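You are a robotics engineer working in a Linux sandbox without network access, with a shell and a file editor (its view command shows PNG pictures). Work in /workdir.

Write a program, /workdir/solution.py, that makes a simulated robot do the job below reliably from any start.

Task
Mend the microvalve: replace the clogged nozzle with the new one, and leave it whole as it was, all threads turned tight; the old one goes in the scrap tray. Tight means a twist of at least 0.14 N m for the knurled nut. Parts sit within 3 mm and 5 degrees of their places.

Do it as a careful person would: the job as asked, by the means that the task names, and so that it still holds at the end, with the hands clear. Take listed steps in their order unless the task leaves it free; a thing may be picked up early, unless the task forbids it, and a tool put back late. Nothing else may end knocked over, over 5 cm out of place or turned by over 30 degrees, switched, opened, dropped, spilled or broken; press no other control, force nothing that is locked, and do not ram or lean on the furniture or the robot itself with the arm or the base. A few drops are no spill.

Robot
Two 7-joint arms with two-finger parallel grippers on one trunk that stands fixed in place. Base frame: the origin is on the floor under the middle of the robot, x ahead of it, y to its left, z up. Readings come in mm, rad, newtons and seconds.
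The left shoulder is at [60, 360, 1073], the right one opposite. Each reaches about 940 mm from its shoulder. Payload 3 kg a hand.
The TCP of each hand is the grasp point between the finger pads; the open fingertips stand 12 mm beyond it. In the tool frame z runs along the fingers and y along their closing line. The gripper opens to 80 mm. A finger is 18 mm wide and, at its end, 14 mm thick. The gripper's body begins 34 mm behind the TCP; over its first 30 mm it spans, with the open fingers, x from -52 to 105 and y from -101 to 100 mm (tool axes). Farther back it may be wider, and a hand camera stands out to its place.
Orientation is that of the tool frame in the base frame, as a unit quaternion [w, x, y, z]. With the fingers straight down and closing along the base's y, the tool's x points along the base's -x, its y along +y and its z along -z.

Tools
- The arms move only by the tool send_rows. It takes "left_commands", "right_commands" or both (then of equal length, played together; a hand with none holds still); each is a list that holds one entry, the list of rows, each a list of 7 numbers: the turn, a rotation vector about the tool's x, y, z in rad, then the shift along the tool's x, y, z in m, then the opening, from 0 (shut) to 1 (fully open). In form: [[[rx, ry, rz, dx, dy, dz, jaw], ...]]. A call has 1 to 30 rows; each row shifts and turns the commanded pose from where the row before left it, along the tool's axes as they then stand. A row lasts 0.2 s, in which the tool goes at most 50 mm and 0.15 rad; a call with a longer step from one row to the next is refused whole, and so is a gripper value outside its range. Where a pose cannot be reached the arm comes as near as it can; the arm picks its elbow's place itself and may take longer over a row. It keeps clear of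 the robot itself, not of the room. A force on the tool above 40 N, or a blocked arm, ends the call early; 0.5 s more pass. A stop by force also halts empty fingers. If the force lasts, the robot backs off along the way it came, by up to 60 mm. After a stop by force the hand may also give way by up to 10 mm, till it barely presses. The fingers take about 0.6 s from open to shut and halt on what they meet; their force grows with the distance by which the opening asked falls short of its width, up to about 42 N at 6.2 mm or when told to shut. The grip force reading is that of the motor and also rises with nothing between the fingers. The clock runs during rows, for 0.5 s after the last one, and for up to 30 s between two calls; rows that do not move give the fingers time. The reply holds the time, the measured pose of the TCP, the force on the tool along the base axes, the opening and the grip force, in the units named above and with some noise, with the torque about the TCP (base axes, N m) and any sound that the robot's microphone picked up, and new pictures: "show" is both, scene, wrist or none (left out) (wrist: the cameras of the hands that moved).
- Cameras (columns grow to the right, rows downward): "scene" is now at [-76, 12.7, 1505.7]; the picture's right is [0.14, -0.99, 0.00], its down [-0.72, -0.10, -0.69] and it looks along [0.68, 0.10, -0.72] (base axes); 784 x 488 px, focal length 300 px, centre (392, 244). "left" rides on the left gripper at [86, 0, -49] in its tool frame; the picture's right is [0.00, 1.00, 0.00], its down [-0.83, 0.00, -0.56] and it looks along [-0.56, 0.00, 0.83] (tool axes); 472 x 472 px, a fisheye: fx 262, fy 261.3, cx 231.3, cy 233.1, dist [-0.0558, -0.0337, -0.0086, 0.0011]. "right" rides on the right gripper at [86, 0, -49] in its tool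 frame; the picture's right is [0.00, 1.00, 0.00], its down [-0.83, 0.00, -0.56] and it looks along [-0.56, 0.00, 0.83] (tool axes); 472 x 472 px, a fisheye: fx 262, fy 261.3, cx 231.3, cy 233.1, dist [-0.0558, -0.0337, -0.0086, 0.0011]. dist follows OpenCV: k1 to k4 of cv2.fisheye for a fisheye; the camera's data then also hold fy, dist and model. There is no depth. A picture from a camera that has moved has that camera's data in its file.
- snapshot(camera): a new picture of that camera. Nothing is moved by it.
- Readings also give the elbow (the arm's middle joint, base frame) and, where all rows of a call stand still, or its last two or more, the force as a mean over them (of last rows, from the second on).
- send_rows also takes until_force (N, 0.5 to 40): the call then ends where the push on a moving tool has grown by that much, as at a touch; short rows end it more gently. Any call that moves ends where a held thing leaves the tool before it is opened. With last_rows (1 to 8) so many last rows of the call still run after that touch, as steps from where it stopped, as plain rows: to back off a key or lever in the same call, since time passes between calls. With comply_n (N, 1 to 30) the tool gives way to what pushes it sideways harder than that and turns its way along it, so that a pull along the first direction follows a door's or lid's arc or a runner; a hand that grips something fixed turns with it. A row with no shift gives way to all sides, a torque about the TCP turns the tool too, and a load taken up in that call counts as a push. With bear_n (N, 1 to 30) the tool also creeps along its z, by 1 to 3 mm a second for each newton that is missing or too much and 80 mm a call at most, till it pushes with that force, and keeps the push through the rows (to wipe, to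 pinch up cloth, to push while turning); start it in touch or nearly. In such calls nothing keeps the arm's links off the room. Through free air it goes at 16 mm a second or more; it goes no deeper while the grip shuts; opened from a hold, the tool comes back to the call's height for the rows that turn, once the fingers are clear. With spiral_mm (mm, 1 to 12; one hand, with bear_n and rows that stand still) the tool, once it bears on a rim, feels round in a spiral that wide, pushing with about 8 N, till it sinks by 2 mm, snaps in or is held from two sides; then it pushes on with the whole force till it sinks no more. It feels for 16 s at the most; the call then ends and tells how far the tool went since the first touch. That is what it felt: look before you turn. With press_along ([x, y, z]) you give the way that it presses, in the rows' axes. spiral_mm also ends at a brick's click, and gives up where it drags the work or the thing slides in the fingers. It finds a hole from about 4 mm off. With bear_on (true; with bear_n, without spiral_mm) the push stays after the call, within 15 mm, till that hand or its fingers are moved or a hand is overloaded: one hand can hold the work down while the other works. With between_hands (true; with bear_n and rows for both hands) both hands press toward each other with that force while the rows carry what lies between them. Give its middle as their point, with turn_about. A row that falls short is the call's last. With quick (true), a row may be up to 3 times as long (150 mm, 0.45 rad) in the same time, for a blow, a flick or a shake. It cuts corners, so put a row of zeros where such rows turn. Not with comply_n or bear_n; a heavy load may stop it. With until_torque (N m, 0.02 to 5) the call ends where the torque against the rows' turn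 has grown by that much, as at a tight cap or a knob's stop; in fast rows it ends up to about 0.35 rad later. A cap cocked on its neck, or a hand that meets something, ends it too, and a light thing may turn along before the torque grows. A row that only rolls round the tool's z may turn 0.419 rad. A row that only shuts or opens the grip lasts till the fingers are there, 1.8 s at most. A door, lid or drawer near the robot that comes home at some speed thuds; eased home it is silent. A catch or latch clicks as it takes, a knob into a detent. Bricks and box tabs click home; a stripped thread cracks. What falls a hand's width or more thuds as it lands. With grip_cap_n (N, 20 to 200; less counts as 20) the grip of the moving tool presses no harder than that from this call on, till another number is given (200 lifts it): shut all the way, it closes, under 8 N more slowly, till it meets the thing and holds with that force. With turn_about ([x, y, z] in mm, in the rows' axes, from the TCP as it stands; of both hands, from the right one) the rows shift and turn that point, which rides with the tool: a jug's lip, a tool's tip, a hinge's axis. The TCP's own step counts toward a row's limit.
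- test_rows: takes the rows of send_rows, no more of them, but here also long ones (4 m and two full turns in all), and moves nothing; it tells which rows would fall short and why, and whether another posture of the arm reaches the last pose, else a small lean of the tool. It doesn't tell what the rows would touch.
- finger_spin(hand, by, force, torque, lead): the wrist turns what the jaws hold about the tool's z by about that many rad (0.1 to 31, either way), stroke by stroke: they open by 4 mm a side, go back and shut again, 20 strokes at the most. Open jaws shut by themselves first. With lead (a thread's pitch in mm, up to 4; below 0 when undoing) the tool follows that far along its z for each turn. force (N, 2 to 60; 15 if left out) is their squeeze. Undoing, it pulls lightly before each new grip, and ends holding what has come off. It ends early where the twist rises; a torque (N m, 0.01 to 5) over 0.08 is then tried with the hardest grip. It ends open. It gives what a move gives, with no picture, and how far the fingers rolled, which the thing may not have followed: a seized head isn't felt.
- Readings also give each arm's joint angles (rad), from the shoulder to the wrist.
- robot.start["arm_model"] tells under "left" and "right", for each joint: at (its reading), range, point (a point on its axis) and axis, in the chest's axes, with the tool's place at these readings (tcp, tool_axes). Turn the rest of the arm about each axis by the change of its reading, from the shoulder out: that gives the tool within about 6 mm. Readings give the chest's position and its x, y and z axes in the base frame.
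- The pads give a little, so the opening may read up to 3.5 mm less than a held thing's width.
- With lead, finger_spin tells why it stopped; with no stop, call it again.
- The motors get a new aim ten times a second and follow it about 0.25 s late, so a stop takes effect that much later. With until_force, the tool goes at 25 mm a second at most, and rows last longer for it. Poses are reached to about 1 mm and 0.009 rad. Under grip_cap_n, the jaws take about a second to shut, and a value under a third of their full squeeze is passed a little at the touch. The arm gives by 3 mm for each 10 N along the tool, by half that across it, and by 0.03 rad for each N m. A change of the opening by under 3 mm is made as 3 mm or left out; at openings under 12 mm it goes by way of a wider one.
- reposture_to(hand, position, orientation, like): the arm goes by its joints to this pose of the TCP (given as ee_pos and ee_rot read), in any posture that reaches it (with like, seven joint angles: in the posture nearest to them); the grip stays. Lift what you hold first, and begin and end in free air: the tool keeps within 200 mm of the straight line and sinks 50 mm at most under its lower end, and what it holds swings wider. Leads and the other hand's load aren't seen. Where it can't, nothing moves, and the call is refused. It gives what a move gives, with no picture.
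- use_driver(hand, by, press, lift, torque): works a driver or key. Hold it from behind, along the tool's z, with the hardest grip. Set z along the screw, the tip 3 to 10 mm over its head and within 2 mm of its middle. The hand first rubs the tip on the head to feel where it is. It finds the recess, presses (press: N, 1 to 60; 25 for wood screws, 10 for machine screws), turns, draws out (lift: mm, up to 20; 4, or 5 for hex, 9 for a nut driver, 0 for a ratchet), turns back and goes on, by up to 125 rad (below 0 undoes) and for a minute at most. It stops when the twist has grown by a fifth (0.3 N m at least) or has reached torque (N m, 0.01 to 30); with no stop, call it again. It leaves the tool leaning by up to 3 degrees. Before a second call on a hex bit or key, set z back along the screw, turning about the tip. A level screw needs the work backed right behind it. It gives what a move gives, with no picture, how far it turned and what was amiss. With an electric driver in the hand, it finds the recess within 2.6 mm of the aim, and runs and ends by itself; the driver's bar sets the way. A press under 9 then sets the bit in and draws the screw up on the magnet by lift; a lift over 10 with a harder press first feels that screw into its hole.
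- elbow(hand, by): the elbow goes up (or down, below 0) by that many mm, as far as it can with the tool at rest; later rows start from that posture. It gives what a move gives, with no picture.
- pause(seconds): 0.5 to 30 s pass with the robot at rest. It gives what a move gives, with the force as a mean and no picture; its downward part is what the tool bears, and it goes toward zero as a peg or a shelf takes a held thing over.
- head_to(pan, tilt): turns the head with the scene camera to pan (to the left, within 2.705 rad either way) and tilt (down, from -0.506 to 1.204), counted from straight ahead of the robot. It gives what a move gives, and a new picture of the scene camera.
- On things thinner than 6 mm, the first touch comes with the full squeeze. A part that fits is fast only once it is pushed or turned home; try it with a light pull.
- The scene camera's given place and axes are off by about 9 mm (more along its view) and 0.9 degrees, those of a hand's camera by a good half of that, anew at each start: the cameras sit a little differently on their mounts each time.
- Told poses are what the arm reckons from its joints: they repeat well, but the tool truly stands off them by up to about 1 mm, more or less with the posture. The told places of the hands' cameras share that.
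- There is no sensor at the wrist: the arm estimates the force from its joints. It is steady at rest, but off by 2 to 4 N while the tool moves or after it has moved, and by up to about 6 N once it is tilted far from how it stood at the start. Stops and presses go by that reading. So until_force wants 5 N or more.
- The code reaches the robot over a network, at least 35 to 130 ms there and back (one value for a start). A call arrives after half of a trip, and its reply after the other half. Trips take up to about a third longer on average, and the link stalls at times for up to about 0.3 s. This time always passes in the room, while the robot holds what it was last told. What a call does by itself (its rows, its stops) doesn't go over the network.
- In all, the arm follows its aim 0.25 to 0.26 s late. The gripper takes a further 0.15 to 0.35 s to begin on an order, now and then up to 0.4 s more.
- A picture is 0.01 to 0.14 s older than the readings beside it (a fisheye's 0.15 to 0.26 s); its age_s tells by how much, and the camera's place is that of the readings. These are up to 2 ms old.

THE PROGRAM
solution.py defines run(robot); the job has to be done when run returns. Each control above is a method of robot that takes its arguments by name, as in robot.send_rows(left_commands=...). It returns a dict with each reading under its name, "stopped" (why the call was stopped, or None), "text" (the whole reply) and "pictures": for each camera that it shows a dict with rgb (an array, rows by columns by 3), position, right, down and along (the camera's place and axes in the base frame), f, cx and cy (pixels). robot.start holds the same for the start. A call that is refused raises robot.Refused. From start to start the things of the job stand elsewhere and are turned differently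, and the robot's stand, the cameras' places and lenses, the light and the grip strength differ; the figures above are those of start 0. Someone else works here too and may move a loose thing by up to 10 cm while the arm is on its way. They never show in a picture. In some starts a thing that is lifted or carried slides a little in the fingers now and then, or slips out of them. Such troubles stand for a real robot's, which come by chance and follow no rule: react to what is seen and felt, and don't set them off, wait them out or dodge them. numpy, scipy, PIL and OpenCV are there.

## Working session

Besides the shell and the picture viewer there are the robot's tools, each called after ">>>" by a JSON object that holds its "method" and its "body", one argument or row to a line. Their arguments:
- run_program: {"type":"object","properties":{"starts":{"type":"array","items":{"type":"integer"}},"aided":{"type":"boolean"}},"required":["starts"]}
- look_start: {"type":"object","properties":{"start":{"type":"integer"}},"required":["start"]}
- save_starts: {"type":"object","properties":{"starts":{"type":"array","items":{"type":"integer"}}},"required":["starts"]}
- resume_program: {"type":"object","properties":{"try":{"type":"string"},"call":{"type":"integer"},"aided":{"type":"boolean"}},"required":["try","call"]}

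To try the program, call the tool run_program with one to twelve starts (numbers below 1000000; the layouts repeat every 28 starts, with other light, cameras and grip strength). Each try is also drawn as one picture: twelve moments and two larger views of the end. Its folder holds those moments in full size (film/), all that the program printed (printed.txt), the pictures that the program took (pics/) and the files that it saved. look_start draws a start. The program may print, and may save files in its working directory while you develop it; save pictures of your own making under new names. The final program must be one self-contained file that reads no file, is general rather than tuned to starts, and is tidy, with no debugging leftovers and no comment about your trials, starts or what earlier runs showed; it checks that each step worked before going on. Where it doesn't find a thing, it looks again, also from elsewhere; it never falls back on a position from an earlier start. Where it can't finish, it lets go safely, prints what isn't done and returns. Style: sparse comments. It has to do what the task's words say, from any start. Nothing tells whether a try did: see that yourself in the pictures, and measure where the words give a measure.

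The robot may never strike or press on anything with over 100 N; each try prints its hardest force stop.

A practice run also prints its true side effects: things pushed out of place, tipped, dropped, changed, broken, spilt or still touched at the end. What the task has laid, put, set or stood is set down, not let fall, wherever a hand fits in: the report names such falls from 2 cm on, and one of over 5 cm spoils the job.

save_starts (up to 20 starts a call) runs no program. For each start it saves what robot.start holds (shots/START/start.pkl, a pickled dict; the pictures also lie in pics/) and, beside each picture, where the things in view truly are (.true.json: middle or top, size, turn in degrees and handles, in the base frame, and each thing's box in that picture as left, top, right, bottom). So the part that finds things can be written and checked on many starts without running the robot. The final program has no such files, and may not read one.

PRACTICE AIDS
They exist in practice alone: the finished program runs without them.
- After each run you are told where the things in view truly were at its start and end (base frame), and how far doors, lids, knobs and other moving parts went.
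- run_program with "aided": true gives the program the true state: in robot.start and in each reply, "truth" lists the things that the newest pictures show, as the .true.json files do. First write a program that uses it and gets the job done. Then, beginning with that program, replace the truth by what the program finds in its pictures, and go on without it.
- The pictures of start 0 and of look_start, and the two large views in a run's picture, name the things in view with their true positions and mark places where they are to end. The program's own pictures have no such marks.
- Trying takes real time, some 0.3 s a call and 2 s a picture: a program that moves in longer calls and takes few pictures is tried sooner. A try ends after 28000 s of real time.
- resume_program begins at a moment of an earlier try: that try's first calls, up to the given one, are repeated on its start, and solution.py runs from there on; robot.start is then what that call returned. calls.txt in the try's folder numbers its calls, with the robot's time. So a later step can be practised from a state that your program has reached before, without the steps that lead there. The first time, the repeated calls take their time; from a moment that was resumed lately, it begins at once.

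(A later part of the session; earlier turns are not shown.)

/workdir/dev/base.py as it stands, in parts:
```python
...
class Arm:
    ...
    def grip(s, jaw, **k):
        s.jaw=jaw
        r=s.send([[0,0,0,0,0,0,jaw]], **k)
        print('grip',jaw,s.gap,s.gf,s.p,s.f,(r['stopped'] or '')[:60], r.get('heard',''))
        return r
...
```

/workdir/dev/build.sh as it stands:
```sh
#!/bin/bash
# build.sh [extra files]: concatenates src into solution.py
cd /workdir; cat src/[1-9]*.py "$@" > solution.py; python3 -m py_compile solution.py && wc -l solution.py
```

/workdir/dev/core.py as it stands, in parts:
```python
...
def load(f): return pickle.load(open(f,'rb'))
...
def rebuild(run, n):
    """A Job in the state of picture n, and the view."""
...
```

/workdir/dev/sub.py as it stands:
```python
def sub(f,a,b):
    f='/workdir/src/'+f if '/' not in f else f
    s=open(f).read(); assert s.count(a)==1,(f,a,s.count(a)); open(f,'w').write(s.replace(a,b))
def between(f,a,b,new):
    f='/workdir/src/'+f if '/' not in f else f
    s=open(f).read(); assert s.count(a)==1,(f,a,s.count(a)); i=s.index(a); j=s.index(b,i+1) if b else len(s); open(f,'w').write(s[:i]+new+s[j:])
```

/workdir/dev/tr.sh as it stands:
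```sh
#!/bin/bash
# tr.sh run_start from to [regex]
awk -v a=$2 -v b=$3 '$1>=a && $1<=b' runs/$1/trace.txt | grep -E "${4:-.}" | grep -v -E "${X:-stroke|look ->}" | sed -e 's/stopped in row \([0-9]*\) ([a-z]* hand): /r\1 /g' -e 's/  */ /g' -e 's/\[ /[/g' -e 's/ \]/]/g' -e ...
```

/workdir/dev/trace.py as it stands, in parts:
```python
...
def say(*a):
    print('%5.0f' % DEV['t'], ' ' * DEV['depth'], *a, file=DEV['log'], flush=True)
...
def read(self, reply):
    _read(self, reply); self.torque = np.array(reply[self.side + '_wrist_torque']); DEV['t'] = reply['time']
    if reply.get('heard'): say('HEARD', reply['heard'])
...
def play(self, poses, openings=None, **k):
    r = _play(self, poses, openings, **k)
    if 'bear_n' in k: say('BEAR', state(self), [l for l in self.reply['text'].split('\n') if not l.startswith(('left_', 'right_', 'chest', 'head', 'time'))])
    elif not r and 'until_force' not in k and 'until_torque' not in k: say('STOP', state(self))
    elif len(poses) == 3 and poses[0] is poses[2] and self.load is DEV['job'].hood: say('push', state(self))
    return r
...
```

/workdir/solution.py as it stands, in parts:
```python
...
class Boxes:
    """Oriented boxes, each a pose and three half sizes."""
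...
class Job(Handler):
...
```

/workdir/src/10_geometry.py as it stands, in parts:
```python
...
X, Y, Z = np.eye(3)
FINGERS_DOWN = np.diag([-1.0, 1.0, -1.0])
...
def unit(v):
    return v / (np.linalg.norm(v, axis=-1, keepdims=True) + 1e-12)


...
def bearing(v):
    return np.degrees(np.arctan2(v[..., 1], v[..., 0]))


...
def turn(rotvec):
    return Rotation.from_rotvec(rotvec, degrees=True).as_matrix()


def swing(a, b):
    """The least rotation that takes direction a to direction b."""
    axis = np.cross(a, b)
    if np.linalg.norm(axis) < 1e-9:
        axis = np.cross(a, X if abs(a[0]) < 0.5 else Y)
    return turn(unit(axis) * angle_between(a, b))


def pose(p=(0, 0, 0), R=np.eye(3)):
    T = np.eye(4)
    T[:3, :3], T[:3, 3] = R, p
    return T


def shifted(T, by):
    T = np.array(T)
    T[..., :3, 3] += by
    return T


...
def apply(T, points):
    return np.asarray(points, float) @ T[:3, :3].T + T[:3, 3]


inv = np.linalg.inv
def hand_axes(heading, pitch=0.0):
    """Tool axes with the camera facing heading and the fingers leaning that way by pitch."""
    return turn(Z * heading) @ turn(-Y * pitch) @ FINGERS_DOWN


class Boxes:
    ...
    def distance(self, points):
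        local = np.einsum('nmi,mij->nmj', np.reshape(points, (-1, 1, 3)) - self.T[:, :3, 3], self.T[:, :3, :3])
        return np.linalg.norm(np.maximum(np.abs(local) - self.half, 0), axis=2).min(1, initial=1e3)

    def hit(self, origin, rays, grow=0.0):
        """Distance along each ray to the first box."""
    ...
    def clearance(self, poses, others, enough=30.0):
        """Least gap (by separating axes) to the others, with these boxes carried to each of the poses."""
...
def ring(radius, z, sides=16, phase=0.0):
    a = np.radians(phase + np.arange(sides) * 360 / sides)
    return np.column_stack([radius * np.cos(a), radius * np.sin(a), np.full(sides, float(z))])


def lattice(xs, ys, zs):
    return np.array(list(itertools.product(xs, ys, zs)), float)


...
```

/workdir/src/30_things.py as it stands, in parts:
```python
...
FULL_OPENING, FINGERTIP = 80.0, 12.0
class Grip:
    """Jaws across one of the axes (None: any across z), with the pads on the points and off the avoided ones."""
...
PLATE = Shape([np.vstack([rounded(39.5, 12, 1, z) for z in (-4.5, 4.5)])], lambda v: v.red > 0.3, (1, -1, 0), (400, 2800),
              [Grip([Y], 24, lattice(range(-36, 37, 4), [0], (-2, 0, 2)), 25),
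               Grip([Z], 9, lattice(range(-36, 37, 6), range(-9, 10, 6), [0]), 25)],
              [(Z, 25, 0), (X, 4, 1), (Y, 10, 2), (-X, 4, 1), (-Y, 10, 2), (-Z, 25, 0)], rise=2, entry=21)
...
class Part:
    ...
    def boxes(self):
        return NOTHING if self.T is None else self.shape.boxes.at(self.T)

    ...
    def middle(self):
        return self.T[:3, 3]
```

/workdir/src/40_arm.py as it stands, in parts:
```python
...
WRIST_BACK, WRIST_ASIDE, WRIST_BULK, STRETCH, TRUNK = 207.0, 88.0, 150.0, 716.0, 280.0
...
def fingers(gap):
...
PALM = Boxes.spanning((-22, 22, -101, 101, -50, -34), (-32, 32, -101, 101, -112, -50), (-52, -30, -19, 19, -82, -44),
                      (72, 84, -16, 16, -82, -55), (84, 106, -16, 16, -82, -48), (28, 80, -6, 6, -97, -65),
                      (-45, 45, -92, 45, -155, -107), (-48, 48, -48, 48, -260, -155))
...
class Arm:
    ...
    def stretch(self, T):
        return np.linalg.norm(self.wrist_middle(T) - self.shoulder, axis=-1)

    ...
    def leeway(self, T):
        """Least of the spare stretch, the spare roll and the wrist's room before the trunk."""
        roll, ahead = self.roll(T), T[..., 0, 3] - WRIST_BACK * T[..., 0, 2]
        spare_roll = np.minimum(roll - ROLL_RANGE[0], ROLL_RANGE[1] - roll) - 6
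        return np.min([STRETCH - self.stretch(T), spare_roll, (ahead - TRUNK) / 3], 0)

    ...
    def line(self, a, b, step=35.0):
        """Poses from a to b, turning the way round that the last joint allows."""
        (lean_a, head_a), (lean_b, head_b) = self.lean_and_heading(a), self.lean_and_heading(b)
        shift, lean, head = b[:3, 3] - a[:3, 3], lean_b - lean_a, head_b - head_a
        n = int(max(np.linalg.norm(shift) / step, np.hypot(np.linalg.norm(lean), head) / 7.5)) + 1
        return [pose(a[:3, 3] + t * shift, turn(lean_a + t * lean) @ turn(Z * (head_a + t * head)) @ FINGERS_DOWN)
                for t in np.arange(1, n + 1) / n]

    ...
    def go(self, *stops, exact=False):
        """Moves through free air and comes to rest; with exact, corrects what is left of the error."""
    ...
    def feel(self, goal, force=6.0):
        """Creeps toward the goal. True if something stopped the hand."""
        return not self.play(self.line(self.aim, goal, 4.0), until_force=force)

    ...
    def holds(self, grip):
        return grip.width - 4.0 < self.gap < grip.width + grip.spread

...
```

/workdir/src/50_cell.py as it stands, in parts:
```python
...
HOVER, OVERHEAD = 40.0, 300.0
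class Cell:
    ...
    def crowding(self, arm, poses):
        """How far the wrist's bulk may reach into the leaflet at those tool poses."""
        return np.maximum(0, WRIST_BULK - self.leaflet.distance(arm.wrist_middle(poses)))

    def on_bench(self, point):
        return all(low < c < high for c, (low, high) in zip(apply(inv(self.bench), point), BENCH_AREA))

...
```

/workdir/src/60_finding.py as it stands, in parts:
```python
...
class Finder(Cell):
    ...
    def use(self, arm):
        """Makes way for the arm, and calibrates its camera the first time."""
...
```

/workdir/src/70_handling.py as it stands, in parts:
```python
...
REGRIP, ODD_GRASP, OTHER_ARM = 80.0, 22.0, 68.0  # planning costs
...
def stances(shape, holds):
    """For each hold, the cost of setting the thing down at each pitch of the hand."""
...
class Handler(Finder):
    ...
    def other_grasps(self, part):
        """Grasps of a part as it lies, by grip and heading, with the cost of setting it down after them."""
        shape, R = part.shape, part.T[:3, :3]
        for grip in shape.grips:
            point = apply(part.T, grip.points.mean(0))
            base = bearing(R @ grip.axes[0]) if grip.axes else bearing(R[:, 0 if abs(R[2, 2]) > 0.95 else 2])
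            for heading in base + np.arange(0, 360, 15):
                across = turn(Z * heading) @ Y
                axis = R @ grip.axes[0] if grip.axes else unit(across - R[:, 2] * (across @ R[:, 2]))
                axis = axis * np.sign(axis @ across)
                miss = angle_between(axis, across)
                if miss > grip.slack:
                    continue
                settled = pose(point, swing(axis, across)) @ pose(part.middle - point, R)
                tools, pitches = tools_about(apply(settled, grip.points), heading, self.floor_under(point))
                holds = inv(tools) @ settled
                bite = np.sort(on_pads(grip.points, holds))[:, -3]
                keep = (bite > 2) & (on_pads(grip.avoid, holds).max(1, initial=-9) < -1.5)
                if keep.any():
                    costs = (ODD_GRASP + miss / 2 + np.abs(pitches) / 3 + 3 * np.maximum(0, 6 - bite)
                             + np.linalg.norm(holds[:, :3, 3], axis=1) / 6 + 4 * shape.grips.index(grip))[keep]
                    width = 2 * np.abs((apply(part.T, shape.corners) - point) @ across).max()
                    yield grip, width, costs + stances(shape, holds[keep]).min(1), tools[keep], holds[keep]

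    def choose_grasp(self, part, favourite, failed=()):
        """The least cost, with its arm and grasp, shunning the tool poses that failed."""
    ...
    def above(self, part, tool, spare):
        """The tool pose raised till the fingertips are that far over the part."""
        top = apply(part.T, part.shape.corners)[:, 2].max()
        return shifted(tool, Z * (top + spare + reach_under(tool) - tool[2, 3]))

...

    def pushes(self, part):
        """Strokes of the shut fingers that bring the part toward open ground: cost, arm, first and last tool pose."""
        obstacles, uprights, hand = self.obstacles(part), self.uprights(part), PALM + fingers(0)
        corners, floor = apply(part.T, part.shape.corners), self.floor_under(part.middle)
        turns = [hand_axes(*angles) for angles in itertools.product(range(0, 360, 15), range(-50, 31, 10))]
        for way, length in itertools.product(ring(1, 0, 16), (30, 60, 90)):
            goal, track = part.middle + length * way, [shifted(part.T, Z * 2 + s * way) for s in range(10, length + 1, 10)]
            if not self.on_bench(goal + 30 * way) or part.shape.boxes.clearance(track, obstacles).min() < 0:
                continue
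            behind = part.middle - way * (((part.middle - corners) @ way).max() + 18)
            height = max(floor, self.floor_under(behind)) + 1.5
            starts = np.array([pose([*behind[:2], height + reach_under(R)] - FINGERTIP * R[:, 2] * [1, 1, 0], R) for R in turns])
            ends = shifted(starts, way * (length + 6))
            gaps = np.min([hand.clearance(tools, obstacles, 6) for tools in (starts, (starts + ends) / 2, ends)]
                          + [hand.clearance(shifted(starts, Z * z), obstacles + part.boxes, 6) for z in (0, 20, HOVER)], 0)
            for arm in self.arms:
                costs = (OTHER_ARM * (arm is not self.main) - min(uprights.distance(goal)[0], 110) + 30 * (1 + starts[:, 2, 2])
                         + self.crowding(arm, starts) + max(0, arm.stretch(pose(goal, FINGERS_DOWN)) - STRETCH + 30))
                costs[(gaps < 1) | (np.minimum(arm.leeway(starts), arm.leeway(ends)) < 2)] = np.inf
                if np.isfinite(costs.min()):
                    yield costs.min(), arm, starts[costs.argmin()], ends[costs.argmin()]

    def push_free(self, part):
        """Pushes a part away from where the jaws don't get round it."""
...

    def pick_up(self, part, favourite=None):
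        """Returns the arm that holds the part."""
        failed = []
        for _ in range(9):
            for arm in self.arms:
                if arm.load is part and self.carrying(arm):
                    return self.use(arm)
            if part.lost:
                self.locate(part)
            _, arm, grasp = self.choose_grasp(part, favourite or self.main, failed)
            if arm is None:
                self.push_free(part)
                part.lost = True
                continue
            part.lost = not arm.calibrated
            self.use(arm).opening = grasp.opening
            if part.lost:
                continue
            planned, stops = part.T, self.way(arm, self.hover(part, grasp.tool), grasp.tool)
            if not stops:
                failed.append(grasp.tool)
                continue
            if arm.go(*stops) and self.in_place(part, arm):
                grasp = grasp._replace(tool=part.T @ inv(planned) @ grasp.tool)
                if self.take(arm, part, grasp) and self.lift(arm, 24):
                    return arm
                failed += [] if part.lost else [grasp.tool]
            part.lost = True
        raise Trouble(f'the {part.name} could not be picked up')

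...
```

```bash
cd /workdir && for s in 327 332; do echo "== $s"; grep -n "DROP heater" runs/037_start$s/trace.txt | cut -c1-120; t=$(grep "put_on heater plate" runs/037_start$s/trace.txt | head -1 | awk '{print $1}'); N=45 X="stroke|NOTE unreach" dev/tr.sh 037_start$s $t 2000 | cut -c1-170; done
```

```text
== 327
115:  400    NOTE DROP heater plate <[-116.3   65.1  141. ] h22 p3>
 546 confirm new nozzle v36 -> True <[0.6 -0.5 80.5] y-0 t0@0>
 546 seated new nozzle -> True 
 546 > put_on heater plate
 546 choose_grasp -> (58.7,R,<[-150.4 105.3 14.7] h135 p10> open57 grip24 hold[22.5 0. 6.4]) 
 551 confirm heater plate v37 -> True <[-135.3 90.4 4.5] y150 t0@-30>
 557 feel <[-150.3 105.2 14.7] h135 p10> 7 -> False <[-150.3 104.8 14.4] h136 p10> j31 gap57.4 
 559 grasp grip24 -> True <[-148.7 107.8 16.8] h136 p10> j31 gap23.5 
 561 > put_aside R
 561 choose_grasp -> (0.4,R,<[-150. -190. 14.] h134 p-0> open38 grip24 hold[0. 0. 9.5]) 
 561 > set_down R <[-165.4 -174.6 16.9] h135 p10>
 567 feel <[-165.4 -174.6 8.9] h135 p10> 6 -> True <[-165.3 -173.6 14.1] h135 p10> j43 gap23.3 r9 the force on the to 
 570 > locate heater plate
 573 look -> v38 <[-131.1 -207.6 121.] h135 p0>
 578 look -> v39 <[-135.7 -169.4 121.] h-120 p-0>
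 578 measure heater plate (v38,v39) [-148.4 -191.6 3.6] -> (0.9,<[-152. -188.4 4.5] y135 t0@-45>) m0.87 err[-0.3 0.5 0.4] dyaw0 tt180
 578 choose_grasp -> (0.4,R,<[-152. -188.4 14.] h135 p-0> open38 grip24 hold[0. 0. 9.5]) 
 583 confirm heater plate v40 -> True <[-152. -188.4 4.5] y135 t0@-45> err[-0.3 0.5 0.4] dyaw0 tt180
 586 feel <[-152. -188.4 14.] h135 p-0> 7 -> False <[-152.4 -188.5 14.6] h136 p0> j48 gap38.3 
 588 grasp grip24 -> True <[-152.2 -188.4 14.2] h135 p0> j48 gap23.5 
 594 STOP <[-37. -47.6 127.7] h33 p-0> j19 gap0.0 r18 the held thing lef 
 595 > locate heater plate
 597 look -> v41 <[-59.7 -60.7 121.5] h30 p0>
 601 look -> v42 <[-31.1 -101.1 120.2] h120 p-0>
 601 measure heater plate (v41,v42) [-44.1 -78.9 3.6] -> (0.5,<[-41.4 -79.1 4.5] y-21 t0@-21>) m0.52 err[1.2 1.3 0.4] dyaw-0 tt0
 607 look -> v43 <[-26. -61.2 120.4] h-135 p-0>
 607 measure heater plate (v41,v42,v43) [-44.1 -78.9 3.6] -> (0.7,<[-42.2 -80.8 4.5] y-21 t0@159>) m0.69 err[-0.6 0.6 0.4] dyaw0 tt0
 607 choose_grasp -> (inf,None,None) 
 607 > push_free heater plate
 607 > locate heater plate
 614 look -> v44 <[-24. -61.9 120.9] h-135 p-0>
 618 look -> v45 <[-28. -104.7 121.3] h120 p-0>
 618 measure heater plate (v44,v45) [-40.9 -82. 3.6] -> (0.7,<[-42.1 -80.6 4.5] y-21 t0@-21>) m0.68 err[-0.4 0.7 0.4] dyaw0 tt0
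 618 choose_grasp -> (inf,None,None) 
 618 > push_free heater plate
 618 > locate heater plate
 625 look -> v46 <[-29.4 -103.2 121.3] h120 p-0>
 630 look -> v47 <[-16.2 -67.4 120.2] h-150 p0>
 630 measure heater plate (v46,v47) [-39.1 -80.8 3.6] -> (0.7,<[-42.8 -80.7 4.5] y-21 t0@159>) m0.66 err[-0.9 1.1 0.4] dyaw0 tt0
 630 choose_grasp -> (inf,None,None) 
 630 > push_free heater plate
 630 > locate heater plate
 636 look -> v48 <[-20.7 -68. 121.5] h-150 p0>
 641 look -> v49 <[-32.9 -106.9 120.6] h105 p-0>
 641 measure heater plate (v48,v49) [-39.7 -82.3 3.6] -> (0.8,<[-42.4 -80.5 4.5] y-21 t0@-21>) m0.78 err[-0.5 1. 0.4] dyaw0 tt0
 641 choose_grasp -> (inf,None,None) 
== 332
100:  362    NOTE DROP heater plate <[55.5 60.  95.5] h-151 p-12>
 547 confirm new nozzle v29 -> True <[-0.5 -0.1 80.5] y-0 t0@0>
 547 seated new nozzle -> True 
 547 > put_on heater plate
 547 choose_grasp -> (inf,None,None) 
 547 > push_free heater plate
 562 feel <[56.8 34.1 22.9] h-90 p10> 7 -> False <[57.4 34.6 23.1] h-90 p10> j56 gap0.0 
 565 feel <[43.1 67.3 22.9] h-90 p10> 9 -> False <[44.7 67.1 22.8] h-90 p10> j55 gap0.0 
 566 > locate heater plate
 569 look -> v30 <[28.2 132.4 121.] h-90 p0>
 574 look -> v31 <[65.1 73.1 120.6] h180 p0>
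 574 measure heater plate (v30,v31) [39.5 73. 3.6] -> (0.8,<[39.4 73.4 4.5] y-3 t0@177>) m0.85
 574 choose_grasp -> (inf,None,None) 
 574 > push_free heater plate
 588 feel <[41.4 45.2 23.9] h-120 p20> 7 -> False <[41.4 45.6 24.5] h-120 p20> j56 gap0.0 
 590 feel <[41.5 81.2 23.9] h-120 p20> 9 -> False <[40.8 80.8 24.6] h-120 p20> j55 gap0.0 
 592 > locate heater plate
 595 look -> v32 <[51.7 131.2 122.8] h-120 p-0>
 599 look -> v33 <[63.7 60.8 120.6] h150 p-0>
 599 measure heater plate (v32,v33) [41.2 73. 3.6] -> (0.6,<[39.3 73.7 4.5] y-3 t0@177>) m0.64
 599 choose_grasp -> (inf,None,None) 
 599 > push_free heater plate
 615 feel <[41.3 45.5 23.9] h-120 p20> 7 -> False <[41.1 45.8 23.4] h-120 p20> j57 gap0.0 
 617 feel <[41.4 81.5 23.9] h-120 p20> 9 -> False <[41.6 81.3 23.9] h-120 p20> j57 gap0.0 
 619 > locate heater plate
 622 look -> v34 <[52.7 132.1 122.1] h-120 p-0>
 626 look -> v35 <[62.6 60.4 120.2] h150 p-0>
 626 measure heater plate (v34,v35) [41. 73.1 3.6] -> (0.7,<[39. 73.7 4.5] y-3 t0@177>) m0.67
 626 choose_grasp -> (inf,None,None) 
 626 > push_free heater plate
 642 feel <[41. 45.4 23.9] h-120 p20> 7 -> False <[41.1 45.7 23.7] h-120 p20> j59 gap0.0 
 645 feel <[41.1 81.4 23.9] h-120 p20> 9 -> False <[41. 81. 24.1] h-120 p20> j58 gap0.0 
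 646 > locate heater plate
 649 look -> v36 <[52.4 131.6 121.8] h-120 p-0>
 654 look -> v37 <[63. 59.5 120.2] h150 p0>
 654 measure heater plate (v36,v37) [41. 73. 3.6] -> (0.7,<[39. 73.4 4.5] y-3 t0@177>) m0.67
 654 choose_grasp -> (inf,None,None) 
 654 > push_free heater plate
 669 feel <[41. 45.1 23.9] h-120 p20> 7 -> False <[40.9 45.5 24.2] h-120 p20> j60 gap0.0 
 671 feel <[41.1 81.1 23.9] h-120 p20> 9 -> False <[41. 81.9 24.4] h-120 p20> j60 gap0.0 
 673 > locate heater plate
 676 look -> v38 <[51.6 133.3 121.8] h-120 p0>
 680 look -> v39 <[63.7 60.2 120.4] h150 p0>
 680 measure heater plate (v38,v39) [41. 73. 3.6] -> (0.7,<[39.1 73.6 4.5] y-3 t0@177>) m0.67
 680 choose_grasp -> (inf,None,None) 
 680 > push_free heater plate
```

```bash
cd /workdir && echo == 322; grep "DROP" runs/037_start322/trace.txt | cut -c1-100; t=$(grep "put_on hood" runs/037_start322/trace.txt | head -1 | awk '{print $1}'); N=28 X="stroke" dev/tr.sh 037_start322 $t 2000 | cut -c1-160; echo == 326;  grep "DROP" runs/037_start326/trace.txt | cut -c1-100; t=$(grep "DROP clogged" runs/037_start326/trace.txt | head -1 | awk '{print $1}'); N=40 X="stroke" dev/tr.sh 037_start326 $t 2000 | cut -c1-160; for s in 329 331; do grep "DROP nut" runs/037_start$s/trace.txt | cut -c1-100; done; grep measure_leaflet runs/037_start322/trace.txt | cut -c1-200
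```

```text
== 322
   68    NOTE DROP hood <[ 71.5  53.7 119.8] h-29 p-14>
  211    NOTE DROP nut <[-92.5  19.6  98.5] h101 p-8>
  376    NOTE DROP heater plate <[102.2  20.1  79.6] h55 p14>
  403   NOTE DROP clogged nozzle <[ 33.1 -93.1  88.2] h40 p10>
 1146 touch_top L [-29.8 0.2 99.] -44.7 -> 819.5 
 1146 > snap_on_hood
 1146 > put_on hood
 1146 choose_grasp -> (inf,None,None) 
 1146 > push_free hood
 1146 > locate hood
 1150 look -> v62 <[48.4 95.1 143.5] h-0 p0>
 1155 look -> v63 <[82.3 67.7 135.7] h105 p-0>
 1155 measure hood (v62,v63) [76. 92.5 19.2] -> (0.8,<[73.2 94.3 26.3] y-8 t67@82>) m0.76 err[-0.4 0.8 -0.1] dyaw0 tt60
 1163 look -> v64 <[75.8 101.6 127.] h-90 p-15>
 1163 darkest 1 -> 0.1 
 1170 look -> v65 <[69.6 -27. 114.2] h90 p30>
 1170 darkest -1 -> 0.1 
 1170 choose_grasp -> (inf,None,None) 
 1170 > push_free hood
 1170 > locate hood
 1174 look -> v66 <[79.7 69.1 143.3] h105 p0>
 1178 look -> v67 <[50. 87.7 135.8] h30 p-0>
 1178 measure hood (v66,v67) [72.6 100.2 19.2] -> (0.9,<[73.5 93.3 27.4] y-8 t67@82>) m0.90 err[-0.9 -0.2 1.] dyaw0 tt60
 1184 look -> v68 <[76.9 100.1 127.6] h-90 p-15>
 1184 darkest 1 -> 0.1 
 1191 look -> v69 <[70.3 -27.5 115.7] h90 p30>
 1191 darkest -1 -> 0.1 
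 1191 choose_grasp -> (inf,None,None) 
 1191 > push_free hood
 1191 > locate hood
 1195 look -> v70 <[79.8 68.4 144.2] h105 p0>
 1200 look -> v71 <[50.4 87.5 136.] h30 p-0>
== 326
  198    NOTE DROP nut <[ 22.3  71.  140.4] h-4 p2>
  346    NOTE DROP nut <[ 18.4 -84.8 123.3] h-83 p21>
  387    NOTE DROP heater plate <[-104.    53.   100.9] h-145 p-19>
  435   NOTE DROP clogged nozzle <[-70.7 -21.5 119. ] h114 p2>
 435 NOTE DROP clogged nozzle <[-70.7 -21.5 119.] h114 p2>
 440 > locate clogged nozzle
 443 look -> v17 <[-98.1 30.7 93.2] h120 p-0>
 449 look -> v18 <[-83.7 46.4 69.7] h-30 p-0>
 449 measure clogged nozzle (v17,v18) [-94.7 52.7 11.6] -> (0.6,<[-88.3 40.1 28.7] y53 t50@-51>) m0.64 err[1.2 5.5 3.5] dyaw21 tt89
 449 in_tray -> False 
 449 choose_grasp -> (59.9,L,<[-83.6 34.2 37.1] h129 p-0> open33 grip12 hold[-7.6 -0. 8.4]) 
 462 confirm clogged nozzle v19 -> False <[-88.3 40.1 28.7] y53 t50@-51> err[1.2 5.5 3.5] dyaw21 tt89
 462 > locate clogged nozzle
 464 look -> v20 <[-98.1 49.6 88.] h135 p-0>
 472 look -> v21 <[-92.9 36.5 69.6] h-75 p-0>
 472 measure clogged nozzle (v20,v21) [-96.4 49.2 11.6] -> (0.7,<[-87.2 40.9 28.] y34 t52@-48>) m0.66 err[2.5 5.2 2.8] dyaw2 tt89
 472 choose_grasp -> (61.7,L,<[-83.5 34.2 36.4] h117 p-0> open38 grip12 hold[-7.6 -0. 8.5]) 
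 492 confirm clogged nozzle v22 -> False <[-87.2 40.9 28.] y34 t52@-48> err[2.5 5.2 2.8] dyaw2 tt89
 492 > locate clogged nozzle
 494 look -> v23 <[-93.5 51.2 86.6] h120 p-0>
 501 look -> v24 <[-89.5 38.9 69.9] h-60 p-0>
 501 measure clogged nozzle (v23,v24) [-95.1 50. 11.6] -> (0.7,<[-87.8 40.3 28.4] y116 t50@-49>) m0.70 err[1.7 5.2 3.2] dyaw24 tt89
 501 choose_grasp -> (61.3,L,<[-84.3 33.7 36.9] h116 p-0> open39 grip12 hold[-7.5 -0. 8.5]) 
 521 confirm clogged nozzle v25 -> True <[-87.3 40. 28.4] y122 t50@-42> err[1.8 4.7 3.2] dyaw-30 tt89
 527 feel <[-83. 33.8 36.9] h123 p0> 7 -> False <[-82.7 34.1 36.4] h123 p-0> j4 gap38.1 
 530 grasp grip12 -> False <[-82.8 34.1 36.4] h123 p-0> j4 gap18.2 
 532 > locate clogged nozzle
 535 look -> v26 <[-94. 51.3 86.5] h120 p-0>
 541 look -> v27 <[-84.6 41.5 70.9] h-45 p0>
 541 measure clogged nozzle (v26,v27) [-94.3 50.8 11.6] -> (0.6,<[-90.9 50. 25.] y-56 t99@-145>) m0.64 err[5.3 14.3 -0.2] dyaw-28 tt89
 541 choose_grasp -> (49.0,L,<[-83.2 55.4 33.5] h20 p15> open26 grip17 hold[11.3 0. 5.8]) 
 548 confirm clogged nozzle v28 -> False <[-90.9 50. 25.] y-56 t99@-145> err[5.3 14.3 -0.2] dyaw-28 tt89
 548 > locate clogged nozzle
 550 look -> v29 <[-78.2 53.5 83.9] h15 p0>
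 555 look -> v30 <[-84.2 51.7 70.7] h120 p-0>
 555 measure clogged nozzle (v29,v30) [-77.9 40.6 11.6] -> (0.7,<[-84.5 37.1 25.2] y36 t90@-49>) m0.75 err[0.7 0.6 0.] dyaw4 tt89
 555 choose_grasp -> (76.6,L,<[-86.8 35.1 35.2] h-139 p-50> open36 grip29 hold[-5.7 -0. 8.7]) 
 573 > locate clogged nozzle
 576 look -> v31 <[-94.1 28. 84.] h-135 p0>
 579 look -> v32 <[-153.3 -22.6 162.] h-135 p-15>
 579 measure clogged nozzle (v31,v32) [-94.9 35.2 11.6] -> (0.9,<[-105.4 35.3 9.8] y-13 t90@-103>) m0.94 err[-15.3 14.2 -15.4] dyaw15 tt89
 579 choose_grasp -> (69.0,L,<[-101. 34.3 19.1] h-13 p-0> open43 grip29 hold[4.5 0. 9.3]) 
 594 confirm clogged nozzle v33 -> False <[-105.4 35.3 9.8] y-13 t90@-103> err[-15.3 14.2 -15.4] dyaw15 tt89
 597 feel <[-101. 34.3 19.1] h-13 p-0> 7 -> False <[-101.8 34.4 19.] h-13 p-0> j5 gap43.4 
  206    NOTE DROP nut <[-57.  -23.6 138. ] h31 p18>
  192    NOTE DROP nut <[ 77.2 -47.3 148.2] h108 p2>
   15  measure_leaflet (v1,v2) -> True ['<[-71.5 236.1 123.6] y-8 t30@82>'] [[269.8  30.  160. ]]
   53  measure_leaflet (v1,v2) -> True ['<[-71.9 236.5 124.1] y-8 t30@82>'] [[270.1  30.  160. ]]
```

```bash
cd /workdir && cat dev/core.py dev/mc.py; ls runs/037_start326/pics | tail -5
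```

```text
import glob,pickle,sys
import numpy as np
from PIL import Image
np.set_printoptions(precision=2, suppress=True, linewidth=170)
for _f in sorted(glob.glob("/workdir/src/[1-9]*.py")): exec(compile(open(_f).read(),_f,'exec'))
def load(f): return pickle.load(open(f,'rb'))
class FakeArm:
    def __init__(s): s.mount=np.eye(4)
def draw_boxes(im,view,B,sc,col=(0,255,0),off=(0,0)):
    for T,h in zip(B.T,B.half):
        C=np.array(list(itertools.product([-1,1],repeat=3)))
        for i in range(8):
            for j in range(i):
                if abs(C[i]-C[j]).sum()==2:
                    P=apply(T,np.linspace(C[i]*h,C[j]*h,12)); px=(view.project(P)-off+.5)*sc-.5
                    cv2.polylines(im,[(px*16).astype(np.int32)],False,col,1,cv2.LINE_AA,4)
def big(view,sc,crop=None,g=.7):
    a=view.lens['rgb']
    if crop: a=a[crop[1]:crop[3],crop[0]:crop[2]]
    return cv2.resize((255*(a/255.)**g).astype(np.uint8),None,fx=sc,fy=sc,interpolation=cv2.INTER_CUBIC)
def dots(im,px,sc,col=(255,0,255),off=(0,0)):
    for p in (np.asarray(px)-off+.5)*sc-.5: cv2.circle(im,tuple((p*16).astype(int).tolist()),16,col,-1,cv2.LINE_AA,4)
def save(ims,cols,name='/workdir/a.png',flip=True):
    H=max(i.shape[0] for i in ims);W=max(i.shape[1] for i in ims)
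    ims=[np.pad(i[::-1,::-1] if flip else i,((0,H-i.shape[0]),(0,W-i.shape[1]),(0,0))) for i in ims]
    while len(ims)%cols: ims.append(np.zeros_like(ims[0]))
    Image.fromarray(np.vstack([np.hstack(ims[i:i+cols]) for i in range(0,len(ims),cols)])).save(name)
def lview(run, n):
    d = load('/workdir/runs/%s/v%03d.pkl' % (run, n)); A = FakeArm(); A.mount = d['mount']
    v = View(d, A, fingers(d['gap']).at(d['tool'])); v.d = d
    return v
def silhouette(im, v, shape, T, sc, col=(0,255,0), off=(0,0)):
    for piece in shape.pieces:
        P = apply(T, piece); from scipy.spatial import ConvexHull
        H = ConvexHull(piece); E = np.vstack([np.linspace(P[a], P[b], 12) for s in H.simplices for a, b in ((s[0],s[1]),(s[1],s[2]),(s[0],s[2]))])
        px = (v.project(E) - off + .5) * sc - .5
        cv2.polylines(im, [cv2.convexHull((px * 16).astype(np.int32))], True, col, 1, cv2.LINE_AA, 4)
import re
_start = load('/workdir/shots/0/start.pkl')
class FakeRobot:
    start = _start
    class Refused(Exception): pass
def rebuild(run, n):
    """A Job in the state of picture n, and the view."""
    v = lview(run, n); d = v.d; J = Job(FakeRobot)
    J.bench = d['bench']; J.leaflet = Boxes(*d['leaflet'])
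    for p, T in zip(J.parts, d['parts']):
        p.T = T; p.fitted = p.seat is not None and T is not None and J.bench is not None and np.linalg.norm((J.bench @ p.seat - T)[:3, 3]) < 3
    A = J.main = J.active = J.arms[d['side'] == 'right']; A.mount = d['mount']; A.T = A.aim = d['tool']; A.gap = A.opening = d['gap']; A.hold = d['hold']; A.calibrated = True
    if d['load'] is not None: A.load = J.parts[d['load']]; A.grip = A.load.shape.grips[0]; A.load.fitted = False
    v.arm = A; A.view = lambda: v
    return J, A, v
TRUE = {'new nozzle': 'nozzle', 'hood': 'nozzle hood', 'nut': 'knurled nut'}
def truth_of(v, name, near):
    c = [t for t in v.d['truth'] if t['name'] == TRUE.get(name, name) and 'centre' in t]
    return min(c, key=lambda t: np.linalg.norm(near - np.array(t['centre']))) if c else None
def cases(pattern, runs='02[1-9]_*'):
    for f in sorted(glob.glob('/workdir/runs/%s/trace.txt' % runs)):
        for m in re.finditer(pattern, open(f).read()): yield (f.split('/')[-2],) + m.groups()
exec(open('/workdir/dev/core.py').read())
from multiprocessing import Pool
import os,time
Arm.reaches=lambda s,st: True
def scenes():
    out={}
    for run,n in cases(r'confirm heater plate v(\d+) -> True','02[4-6]_*'):
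        out.setdefault(int(run.split('start')[1])%28,(run,int(n)))
    return list(out.values())
def setup(k):
    rng=np.random.default_rng(k); run,n=SC[k%len(SC)]; J,A,v=rebuild(run,n); A.load=None
    part=[J.nuts[0],J.nuts[0],J.old,J.plate][k%4]; part.fitted=False
    for _ in range(1000):
        xy=rng.normal(0,70,2)+[0,-15]; p=apply(J.bench,[*xy,0])
        lie=rng.random()<0.65 and part is not J.plate
        R=turn(Z*rng.uniform(0,360))@turn(Y*90*lie)
        T=pose([*p[:2],J.floor_under(p)+part.shape.below(R)],R)
        C=apply(T,part.shape.corners)
        if J.on_bench(p) and J.obstacles(part).distance(C+Z*.6).min()>0 and J.uprights(part).distance(T[:3,3])[0]>6: break
    part.T=T
    return J,part,(k,run,part.name,lie,np.round(xy),round(float(bearing((inv(J.bench)@T)[:3,2 if lie else 0]))))
def sample(k):
    J,part,info=setup(k); log=[]
    for n in range(4):
        c,arm,g=J.choose_grasp(part,J.main)
        if arm: return info,n,log
        P=sorted(J.pushes(part),key=lambda p:p[0])
        if not P: return info,-1,log
        d=(P[0][3]-P[0][2])[:3,3]; part.T=shifted(part.T,d-6*unit(d)); part.T[2,3]=J.floor_under(part.middle)+part.shape.below(part.T[:3,:3]); log.append(apply(inv(J.bench),part.middle).round()[:2].tolist())
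    return info,-2,log
SC=scenes()
if __name__=='__main__':
    ks=load('/tmp/mcbad.pkl') if sys.argv[1]=='bad' else range(int(sys.argv[1]))
    R=Pool(2).map(sample,ks,1)
    from collections import Counter
    print(Counter((r[0][2],r[1]) for r in R))
    if sys.argv[1]!='bad': pickle.dump([r[0][0] for r in R if r[1]],open('/tmp/mcbad.pkl','wb'))
    for r in [r for r in R if r[1]<0][:int(sys.argv[2])]: print(*r[0],r[1],r[2])
331_left.png
341_left.json
341_left.png
351_left.json
351_left.png
```

```bash
cd /workdir && cat > /tmp/e.py <<'EOF'
exec(open('dev/sub.py').read())
s=open('src/70_handling.py').read()
a=s.index("    def pushes(self, part):"); b=s.index("    def pick_up(self")
new='''    def drags(self, part):
        """Strokes of the shut fingers on a part's top that bring it to open ground: cost, arm, first and last pose."""
        obstacles, uprights, hand = self.obstacles(part), self.uprights(part), PALM + fingers(0)
        top = [*part.middle[:2], apply(part.T, part.shape.corners)[:, 2].max()]
        turns = [hand_axes(*angles) for angles in itertools.product(range(0, 360, 15), range(-40, 31, 10))]
        tips = [R @ [-9 * np.sign(R[2, 0].round(3)), 0, FINGERTIP] for R in turns]
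        starts = np.array([pose(top - tip, R) for R, tip in zip(turns, tips)])
        starts = starts[np.min([hand.clearance(shifted(starts, Z * z), uprights, 6) for z in (-1, 20, HOVER)], 0) > 1]
        for way, length in itertools.product(ring(1, 0, 16), (30, 60, 90) if len(starts) else ()):
            goal, steps = part.middle + length * way, np.arange(10, length + 1, 10)[:, None] * way
            track = shifted([part.T] * len(steps), steps + Z * 2)
            if not self.on_bench(goal + 30 * way) or part.shape.boxes.clearance(track, obstacles).min() < 0:
                continue
            ends = shifted(starts, way * length)
            gaps = np.min([hand.clearance(tools, uprights, 6) for tools in ((starts + ends) / 2, ends)], 0)
            for arm in self.arms:
                costs = 30 * (1 + starts[:, 2, 2]) - gaps - min(uprights.distance(goal)[0], 110) + self.crowding(arm, starts)
                costs += OTHER_ARM * (arm is not self.main) + max(0, arm.stretch(pose(goal, FINGERS_DOWN)) - STRETCH + 30)
                costs[(gaps < 1) | (np.minimum(arm.leeway(starts), arm.leeway(ends)) < 2)] = np.inf
                if np.isfinite(costs.min()):
                    yield costs.min(), arm, starts[costs.argmin()], ends[costs.argmin()]

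    def drag_free(self, part):
        """Slides a part away from where the jaws don't get round it."""
        for _, arm, start, end in sorted(self.drags(part), key=lambda drag: drag[0])[:8]:
            self.use(arm).opening = 0.0
            stops = self.way(arm, shifted(start, Z * 15), start, end)
            if stops and arm.go(*stops):
                if arm.feel(shifted(start, -Z * 8)):
                    arm.play(arm.line(arm.aim, shifted(arm.aim, (end - start)[:3, 3]), 5), bear_n=7)
                    part.T = shifted(part.T, (arm.T - start)[:3, 3] * [1, 1, 0])
                arm.go(shifted(arm.aim, Z * HOVER))
                return

'''
open('src/70_handling.py','w').write(s[:a]+new+s[b:])
sub('src/70_handling.py','self.push_free(part)','self.drag_free(part)')
sub('dev/trace.py','push_free','drag_free')
sub('dev/mc.py','J.pushes(part)','J.drags(part)')
sub('dev/mc.py','d-6*unit(d)','d')
EOF
python3 /tmp/e.py; cat > /tmp/t.py <<'EOF'
exec(open('/workdir/dev/core.py').read())
import time
Arm.reaches=lambda s,st: True
for run,n,k in (('037_start327',44,3),('037_start332',31,3),('037_start322',66,0)):
    J,A,v=rebuild(run,n); part=J.parts[k]; part.fitted=False
    t=time.time(); P=sorted(J.drags(part),key=lambda p:p[0]); print(run,len(P),time.time()-t)
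    for c,a,s,e in P[:3]: print(round(c),a.side,(inv(J.bench)@s)[:3,3],(inv(J.bench)@e)[:3,3],bearing(-(inv(J.bench)@s)[:3,0]).round(),np.degrees(np.arcsin(-s[2,0])).round())
EOF
python3 /tmp/t.py; awk '$2>603 && $2<615' runs/037_start327/calls.txt
```

```text
037_start327 10 0.11467194557189941
-37 right [-42.23 -80.83  21.  ] [ -63.4  -102.09   21.  ] 60.0 -0.0
-36 right [-42.23 -80.83  21.  ] [ -20.97 -102.     21.  ] 60.0 -0.0
-35 right [-42.23 -80.83  21.  ] [-14.49 -92.26  21.  ] 60.0 -0.0
037_start332 66 0.3506655693054199
-76 right [ 27.45 106.86  20.92] [ 87.45 106.75  20.92] -60.0 -0.0
-76 right [ 27.45 106.86  20.92] [117.45 106.7   20.92] -60.0 -0.0
-76 right [ 27.45 106.86  20.92] [82.84 83.8  20.92] -135.0 -0.0
037_start322 7 0.12934136390686035
-52 left [73.22 94.32 63.26] [51.91 73.2  63.26] 60.0 -0.0
-49 left [73.22 94.32 63.26] [61.61 66.66 63.26] 60.0 -0.0
-48 left [73.22 94.32 63.26] [17.68 71.61 63.26] 60.0 -0.0
305 606.6 s send_rows
306 606.7 s snapshot
307 612.0 s test_rows
308 613.8 s send_rows
309 613.8 s snapshot
310 614.1 s test_rows
```

```bash
cd /workdir && cat > dev/mkresume.py <<'EOF'
"""mkresume.py RUN n 'statements on job': builds solution.py that goes on from the state of picture n."""
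import pickle, sys, glob, subprocess, numpy as np
run, n, code = sys.argv[1], int(sys.argv[2]), sys.argv[3]
L = lambda k: pickle.load(open('/workdir/runs/%s/v%03d.pkl' % (run, k), 'rb'))
d = L(n); mounts = {L(k)['side']: L(k)['mount'].tolist() for k in range(1, n + 1)}
start = pickle.load(open('/workdir/shots/0/start.pkl', 'rb'))
state = dict(bench=d['bench'].tolist(), leaflet=[np.array(a).tolist() for a in d['leaflet']], parts=[None if T is None else T.tolist() for T in d['parts']],
             side=d['side'], mounts=mounts, model={s: {'point': np.array(start['arm_model'][s]['point']).tolist()} for s in ('left', 'right')})
open('/workdir/dev/resume.py', 'w').write('''
STATE = %r
def run(robot):
    r = robot.pause(seconds=0.5)
    class R:
        start = dict(r, arm_model=STATE['model'])
        def __getattr__(self, k): return getattr(robot, k)
    job = Job(R()); job.bench = np.array(STATE['bench']); job.leaflet = Boxes(*STATE['leaflet'])
    for p, T in zip(job.parts, STATE['parts']):
        p.T = None if T is None else np.array(T)
        p.fitted = p.seat is not None and T is not None and np.linalg.norm((job.bench @ p.seat - p.T)[:3, 3]) < 3
    for a in job.arms:
        a.opening = a.gap
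        if a.side in STATE['mounts']: a.mount, a.calibrated = np.array(STATE['mounts'][a.side]), True
    job.main = job.active = job.arms[STATE['side'] == 'right']
    try:
        %s
    except Exception:
        say(traceback.format_exc()); print(traceback.format_exc()[-500:])
''' % (state, code))
subprocess.run(['/workdir/dev/build.sh', 'dev/trace.py', 'dev/resume.py'])
EOF
python3 dev/mkresume.py 037_start327 44 'job.lay_in(job.plate)'
```

```text
1931 solution.py
```

>>> {"method": "resume_program", "body": {
  "try": "037_start327",
  "call": 306,
  "aided": true
}}

```text
start 327: the program ran to its end; ended at 688 s after 53 calls; force stops 0; side effects: none; picture: runs/038_start327/film.png
truly, at the start (base frame, mm): nozzle middle [740.0, 71.0, 734.0], turned 55.0 degrees; nozzle hood middle [660.0, 9.0, 802.0], turned -45.0 degrees; scrap top [691.0, -154.0, 724.0], turned 110.0 degrees; leaflet middle [893.0, 127.0, 853.0], turned -50.0 degrees; scrap tray middle [691.0, -154.0, 731.0], turned 110.0 degrees
truly, at the end (base frame, mm): nozzle middle [660.0, 9.0, 800.0], turned 75.0 degrees; heater plate middle [659.0, 9.0, 800.0], turned -45.0 degrees; nozzle hood middle [547.0, -89.0, 744.0], turned -45.0 degrees; knurled nut middle [745.0, -259.0, 727.0], turned 59.0 degrees; knurled nut middle [622.0, -54.0, 727.0], turned 15.0 degrees; clogged nozzle middle [693.0, -154.0, 732.0], turned -167.0 degrees; scrap top [691.0, -154.0, 724.0], turned 110.0 degrees; scrap tray middle [691.0, -154.0, 731.0], turned 110.0 degrees; leaflet middle [893.0, 127.0, 853.0], turned -50.0 degrees
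```

```bash
cd /workdir && N=40 W=220 dev/tr.sh 038_start327 0 2000
```

```text
 608 > put_on heater plate
 608 choose_grasp -> (inf,None,None) 
 608 > drag_free heater plate
 620 feel <[-42.2 -80.8 13.] h60 p-0> -> True <[-42.2 -80.3 21.1] h60 p0> j25 gap0.0 r6 the force on the to 
 622 BEAR <[-63.2 -101. 21.4] h60 p0> j26 gap0.0 ["right joints allow a turn about the tool's z of: [2.269, -4.712]"]
 624 > locate heater plate
 631 measure heater plate (v1,v2) [-64.1 -97.2 3.6] -> (0.8,<[-62.1 -99.2 4.5] y-21 t0@159>) m0.81 err[-0.6 0.8 0.4] dyaw-0 tt0
 631 choose_grasp -> (44.1,R,<[-83. -97. 14.2] h174 p-5> open57 grip24 hold[20.1 0. 11.5]) 
 636 confirm heater plate v3 -> True <[-63. -99. 4.5] y-21 t0@159> err[-1.1 1.5 0.4] dyaw-0 tt0
 641 feel <[-83.9 -96.8 14.2] h174 p-5> 7 -> False <[-84.3 -96.6 14.2] h174 p-5> j52 gap57.6 
 644 grasp grip24 -> True <[-83.8 -96.7 14.1] h174 p-5> j52 gap23.4 
 645 > put_aside R
 645 choose_grasp -> (1.6,R,<[-130. -190. 14.] h180 p0> open38 grip24 hold[0. 0. 9.5]) 
 645 > set_down R <[-150.9 -190. 14.3] h-180 p-5>
 652 feel <[-150.9 -190. 6.3] h-180 p-5> 6 -> True <[-151. -189.6 13.2] h-180 p-5> j60 gap23.4 r9 the force on the to 
 654 > locate heater plate
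 662 measure heater plate (v4,v5) [-124. -188.4 3.6] -> (0.7,<[-127.7 -189.3 4.5] y1 t0@-179>) m0.75 err[-0.8 0.6 0.4] dyaw-0 tt0
 662 choose_grasp -> (1.6,R,<[-127.7 -189.3 14.] h-179 p0> open38 grip24 hold[0. 0. 9.5]) 
 668 confirm heater plate v6 -> True <[-127.7 -189.5 4.5] y1 t0@-179> err[-0.9 0.5 0.4] dyaw-0 tt0
 670 feel <[-127.7 -189.5 14.] h-179 p0> 7 -> False <[-127.4 -190.1 14.] h-179 p0> j54 gap38.4 
 673 grasp grip24 -> True <[-127.5 -190. 14.2] h-179 p0> j54 gap23.5 
 678 check_hold R -> None v7 hold [-0.2 0. 9.4] tilt 0.3 err[-0.9 0.9 -0.5] dyaw-0 tt1
 678 > insert R
 685 feel <[-0.3 -0.2 86.9] h180 p-0> 6 -> True <[0.2 0.3 89.9] h-180 p-0> j39 gap23.5 r8 the force on the to 
 688 confirm heater plate v8 -> True <[-0. -0.1 80.5] y-0 t0@0> err[0.4 0.7 0.4] dyaw-0 tt0
 688 seated heater plate -> True 
```

```bash
cd /workdir && cat > /tmp/e.py <<'EOF'
exec(open('dev/sub.py').read())
sub('src/70_handling.py', """        top = [*part.middle[:2], apply(part.T, part.shape.corners)[:, 2].max()]
""", """        top = part.middle + Z * (100 - part.boxes.hit(part.middle + Z * 100, -Z[None])[0])
""")
sub('src/70_handling.py', "self.way(arm, shifted(start, Z * 15), start, end)", "self.way(arm, self.above(part, start, 10), start, end)")
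sub('dev/mc.py', "part=[J.nuts[0],J.nuts[0],J.old,J.plate][k%4]", "part=[J.nuts[0],J.hood,J.old,J.plate,J.plate][k%5]")
sub('dev/mc.py', "R=turn(Z*rng.uniform(0,360))@turn(Y*90*lie)", "R=turn(Z*rng.uniform(0,360))@turn(X*90*lie)")
EOF
python3 /tmp/e.py; time timeout 560 python3 dev/mc.py 300 30
```

```text
Counter({('heater plate', 0): 90, ('nut', 0): 59, ('hood', 0): 59, ('clogged nozzle', 0): 54, ('heater plate', 1): 15, ('heater plate', -1): 9, ('clogged nozzle', 1): 4, ('heater plate', 2): 3, ('heater plate', -2): 3, ('clogged nozzle', -1): 2, ('hood', 1): 1, ('nut', 1): 1})
29 024_start10 heater plate False [48. 50.] 143 -1 []
54 026_start110 heater plate False [-24.  42.] 28 -1 []
63 024_start21 heater plate False [118.   6.] 142 -1 []
93 024_start6 heater plate False [ 40. -66.] -156 -1 []
117 024_start2 clogged nozzle False [-54.  20.] 158 -1 []
118 024_start20 heater plate False [-119.   81.] 137 -1 []
134 026_start106 heater plate False [-39. -84.] -33 -2 [[-9.0, -84.0], [-39.0, -84.0], [-9.0, -84.0], [-39.0, -84.0]]
154 025_start16 heater plate False [ 32. -63.] 0 -2 [[4.0, -74.0], [-26.0, -74.0], [4.0, -74.0], [-26.0, -74.0]]
158 025_start4 heater plate False [-123.   74.] -30 -1 []
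194 026_start110 heater plate False [-57.  45.] -142 -1 []
268 025_start18 heater plate False [  60. -164.] -129 -1 []
283 024_start12 heater plate False [ 59. -51.] 45 -1 []
287 024_start21 clogged nozzle True [29. 65.] 176 -1 []
294 025_start16 heater plate False [ -5. -75.] 1 -2 [[25.0, -75.0], [-5.0, -75.0], [25.0, -75.0], [-5.0, -75.0]]
real	5m47.220s
user	11m19.082s
sys	0m1.858s
```

```bash
cd /workdir && cat > /tmp/e.py <<'EOF'
exec(open('dev/sub.py').read())
sub('src/70_handling.py', """                if keep.any():
                    costs = (ODD_GRASP + miss / 2 + np.abs(pitches) / 3 + 3 * np.maximum(0, 6 - bite)
                             + np.linalg.norm(holds[:, :3, 3], axis=1) / 6 + 4 * shape.grips.index(grip))[keep]
                    width = 2 * np.abs((apply(part.T, shape.corners) - point) @ across).max()
                    yield grip, width, costs + stances(shape, holds[keep]).min(1), tools[keep], holds[keep]
""", """                if not keep.any():
                    continue
                costs = (ODD_GRASP + miss / 2 + np.abs(pitches) / 3 + 3 * np.maximum(0, 6 - bite)
                         + np.linalg.norm(holds[:, :3, 3], axis=1) / 6 + 4 * shape.grips.index(grip))[keep]
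                width = 2 * np.abs((apply(part.T, shape.corners) - point) @ across).max()
                if shape is PLATE and abs(R[2, 2]) > 0.95:  # it swivels square about the place where the jaws shut
                    pads = tools[:, :3, 3] + 6 * tools[:, :3, 2] - point
                    tools = shifted(tools, (pads @ swing(axis, across) - pads) * [1, 1, 0])
                    width = (grip.width + 28 * np.sin(np.radians(miss))) / np.cos(np.radians(miss)) + 3
                yield grip, width, costs + stances(shape, holds[keep]).min(1), tools[keep], holds[keep]
""")
sub('src/30_things.py', "[Grip([Y], 24, lattice(range(-36, 37, 4), [0], (-2, 0, 2)), 25),", "[Grip([Y], 24, lattice(range(-36, 37, 4), [0], (-2, 0, 2)), 46),")
EOF
python3 /tmp/e.py; time timeout 560 python3 dev/mc.py bad 30; cat > /tmp/t.py <<'EOF'
exec(open('/workdir/dev/core.py').read())
Arm.reaches=lambda s,st: True
for run,n,k in (('037_start327',44,3),('037_start332',29,3)):
    J,A,v=rebuild(run,n); part=J.parts[k]; part.fitted=False; A.load=None
    c,a,g=J.choose_grasp(part,J.main); print(c, (inv(J.bench)@part.T)[:3,3])
    if a: print((inv(J.bench)@g.tool)[:3,3], bearing(-(inv(J.bench)@g.tool)[:3,0]), g.opening, g.hold[:3,3], fingers(g.opening).clearance(g.tool, part.boxes))
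EOF
python3 /tmp/t.py
```

```text
Counter({('heater plate', 0): 23, ('clogged nozzle', 1): 4, ('heater plate', -1): 3, ('heater plate', 1): 3, ('clogged nozzle', -1): 2, ('hood', 1): 1, ('nut', 1): 1, ('heater plate', -2): 1})
29 024_start10 heater plate False [48. 50.] 143 -1 []
63 024_start21 heater plate False [118.   6.] 142 -1 []
93 024_start6 heater plate False [ 40. -66.] -156 -1 []
117 024_start2 clogged nozzle False [-54.  20.] 158 -1 []
287 024_start21 clogged nozzle True [29. 65.] 176 -1 []
294 025_start16 heater plate False [ -5. -75.] 1 -2 [[25.0, -75.0], [-5.0, -75.0], [25.0, -75.0], [-5.0, -75.0]]
173.9727124007053 [-42.23 -80.83   4.5 ]
[-52.59 -77.67  14.73] -65.86026208521322 71.94112549713421 [-12.12   0.     8.25] [6.93]
48.36102466052528 [39.52 73.82  4.5 ]
[70.98 72.35 13.58] -152.67513770824124 60.878620458596295 [-31.5   -0.     9.08] [9.9]
real	2m4.657s
user	3m35.867s
sys	0m2.406s
```

```bash
cd /workdir && python3 dev/mkresume.py 037_start327 44 'job.lay_in(job.plate)'
```

```text
1936 solution.py
```

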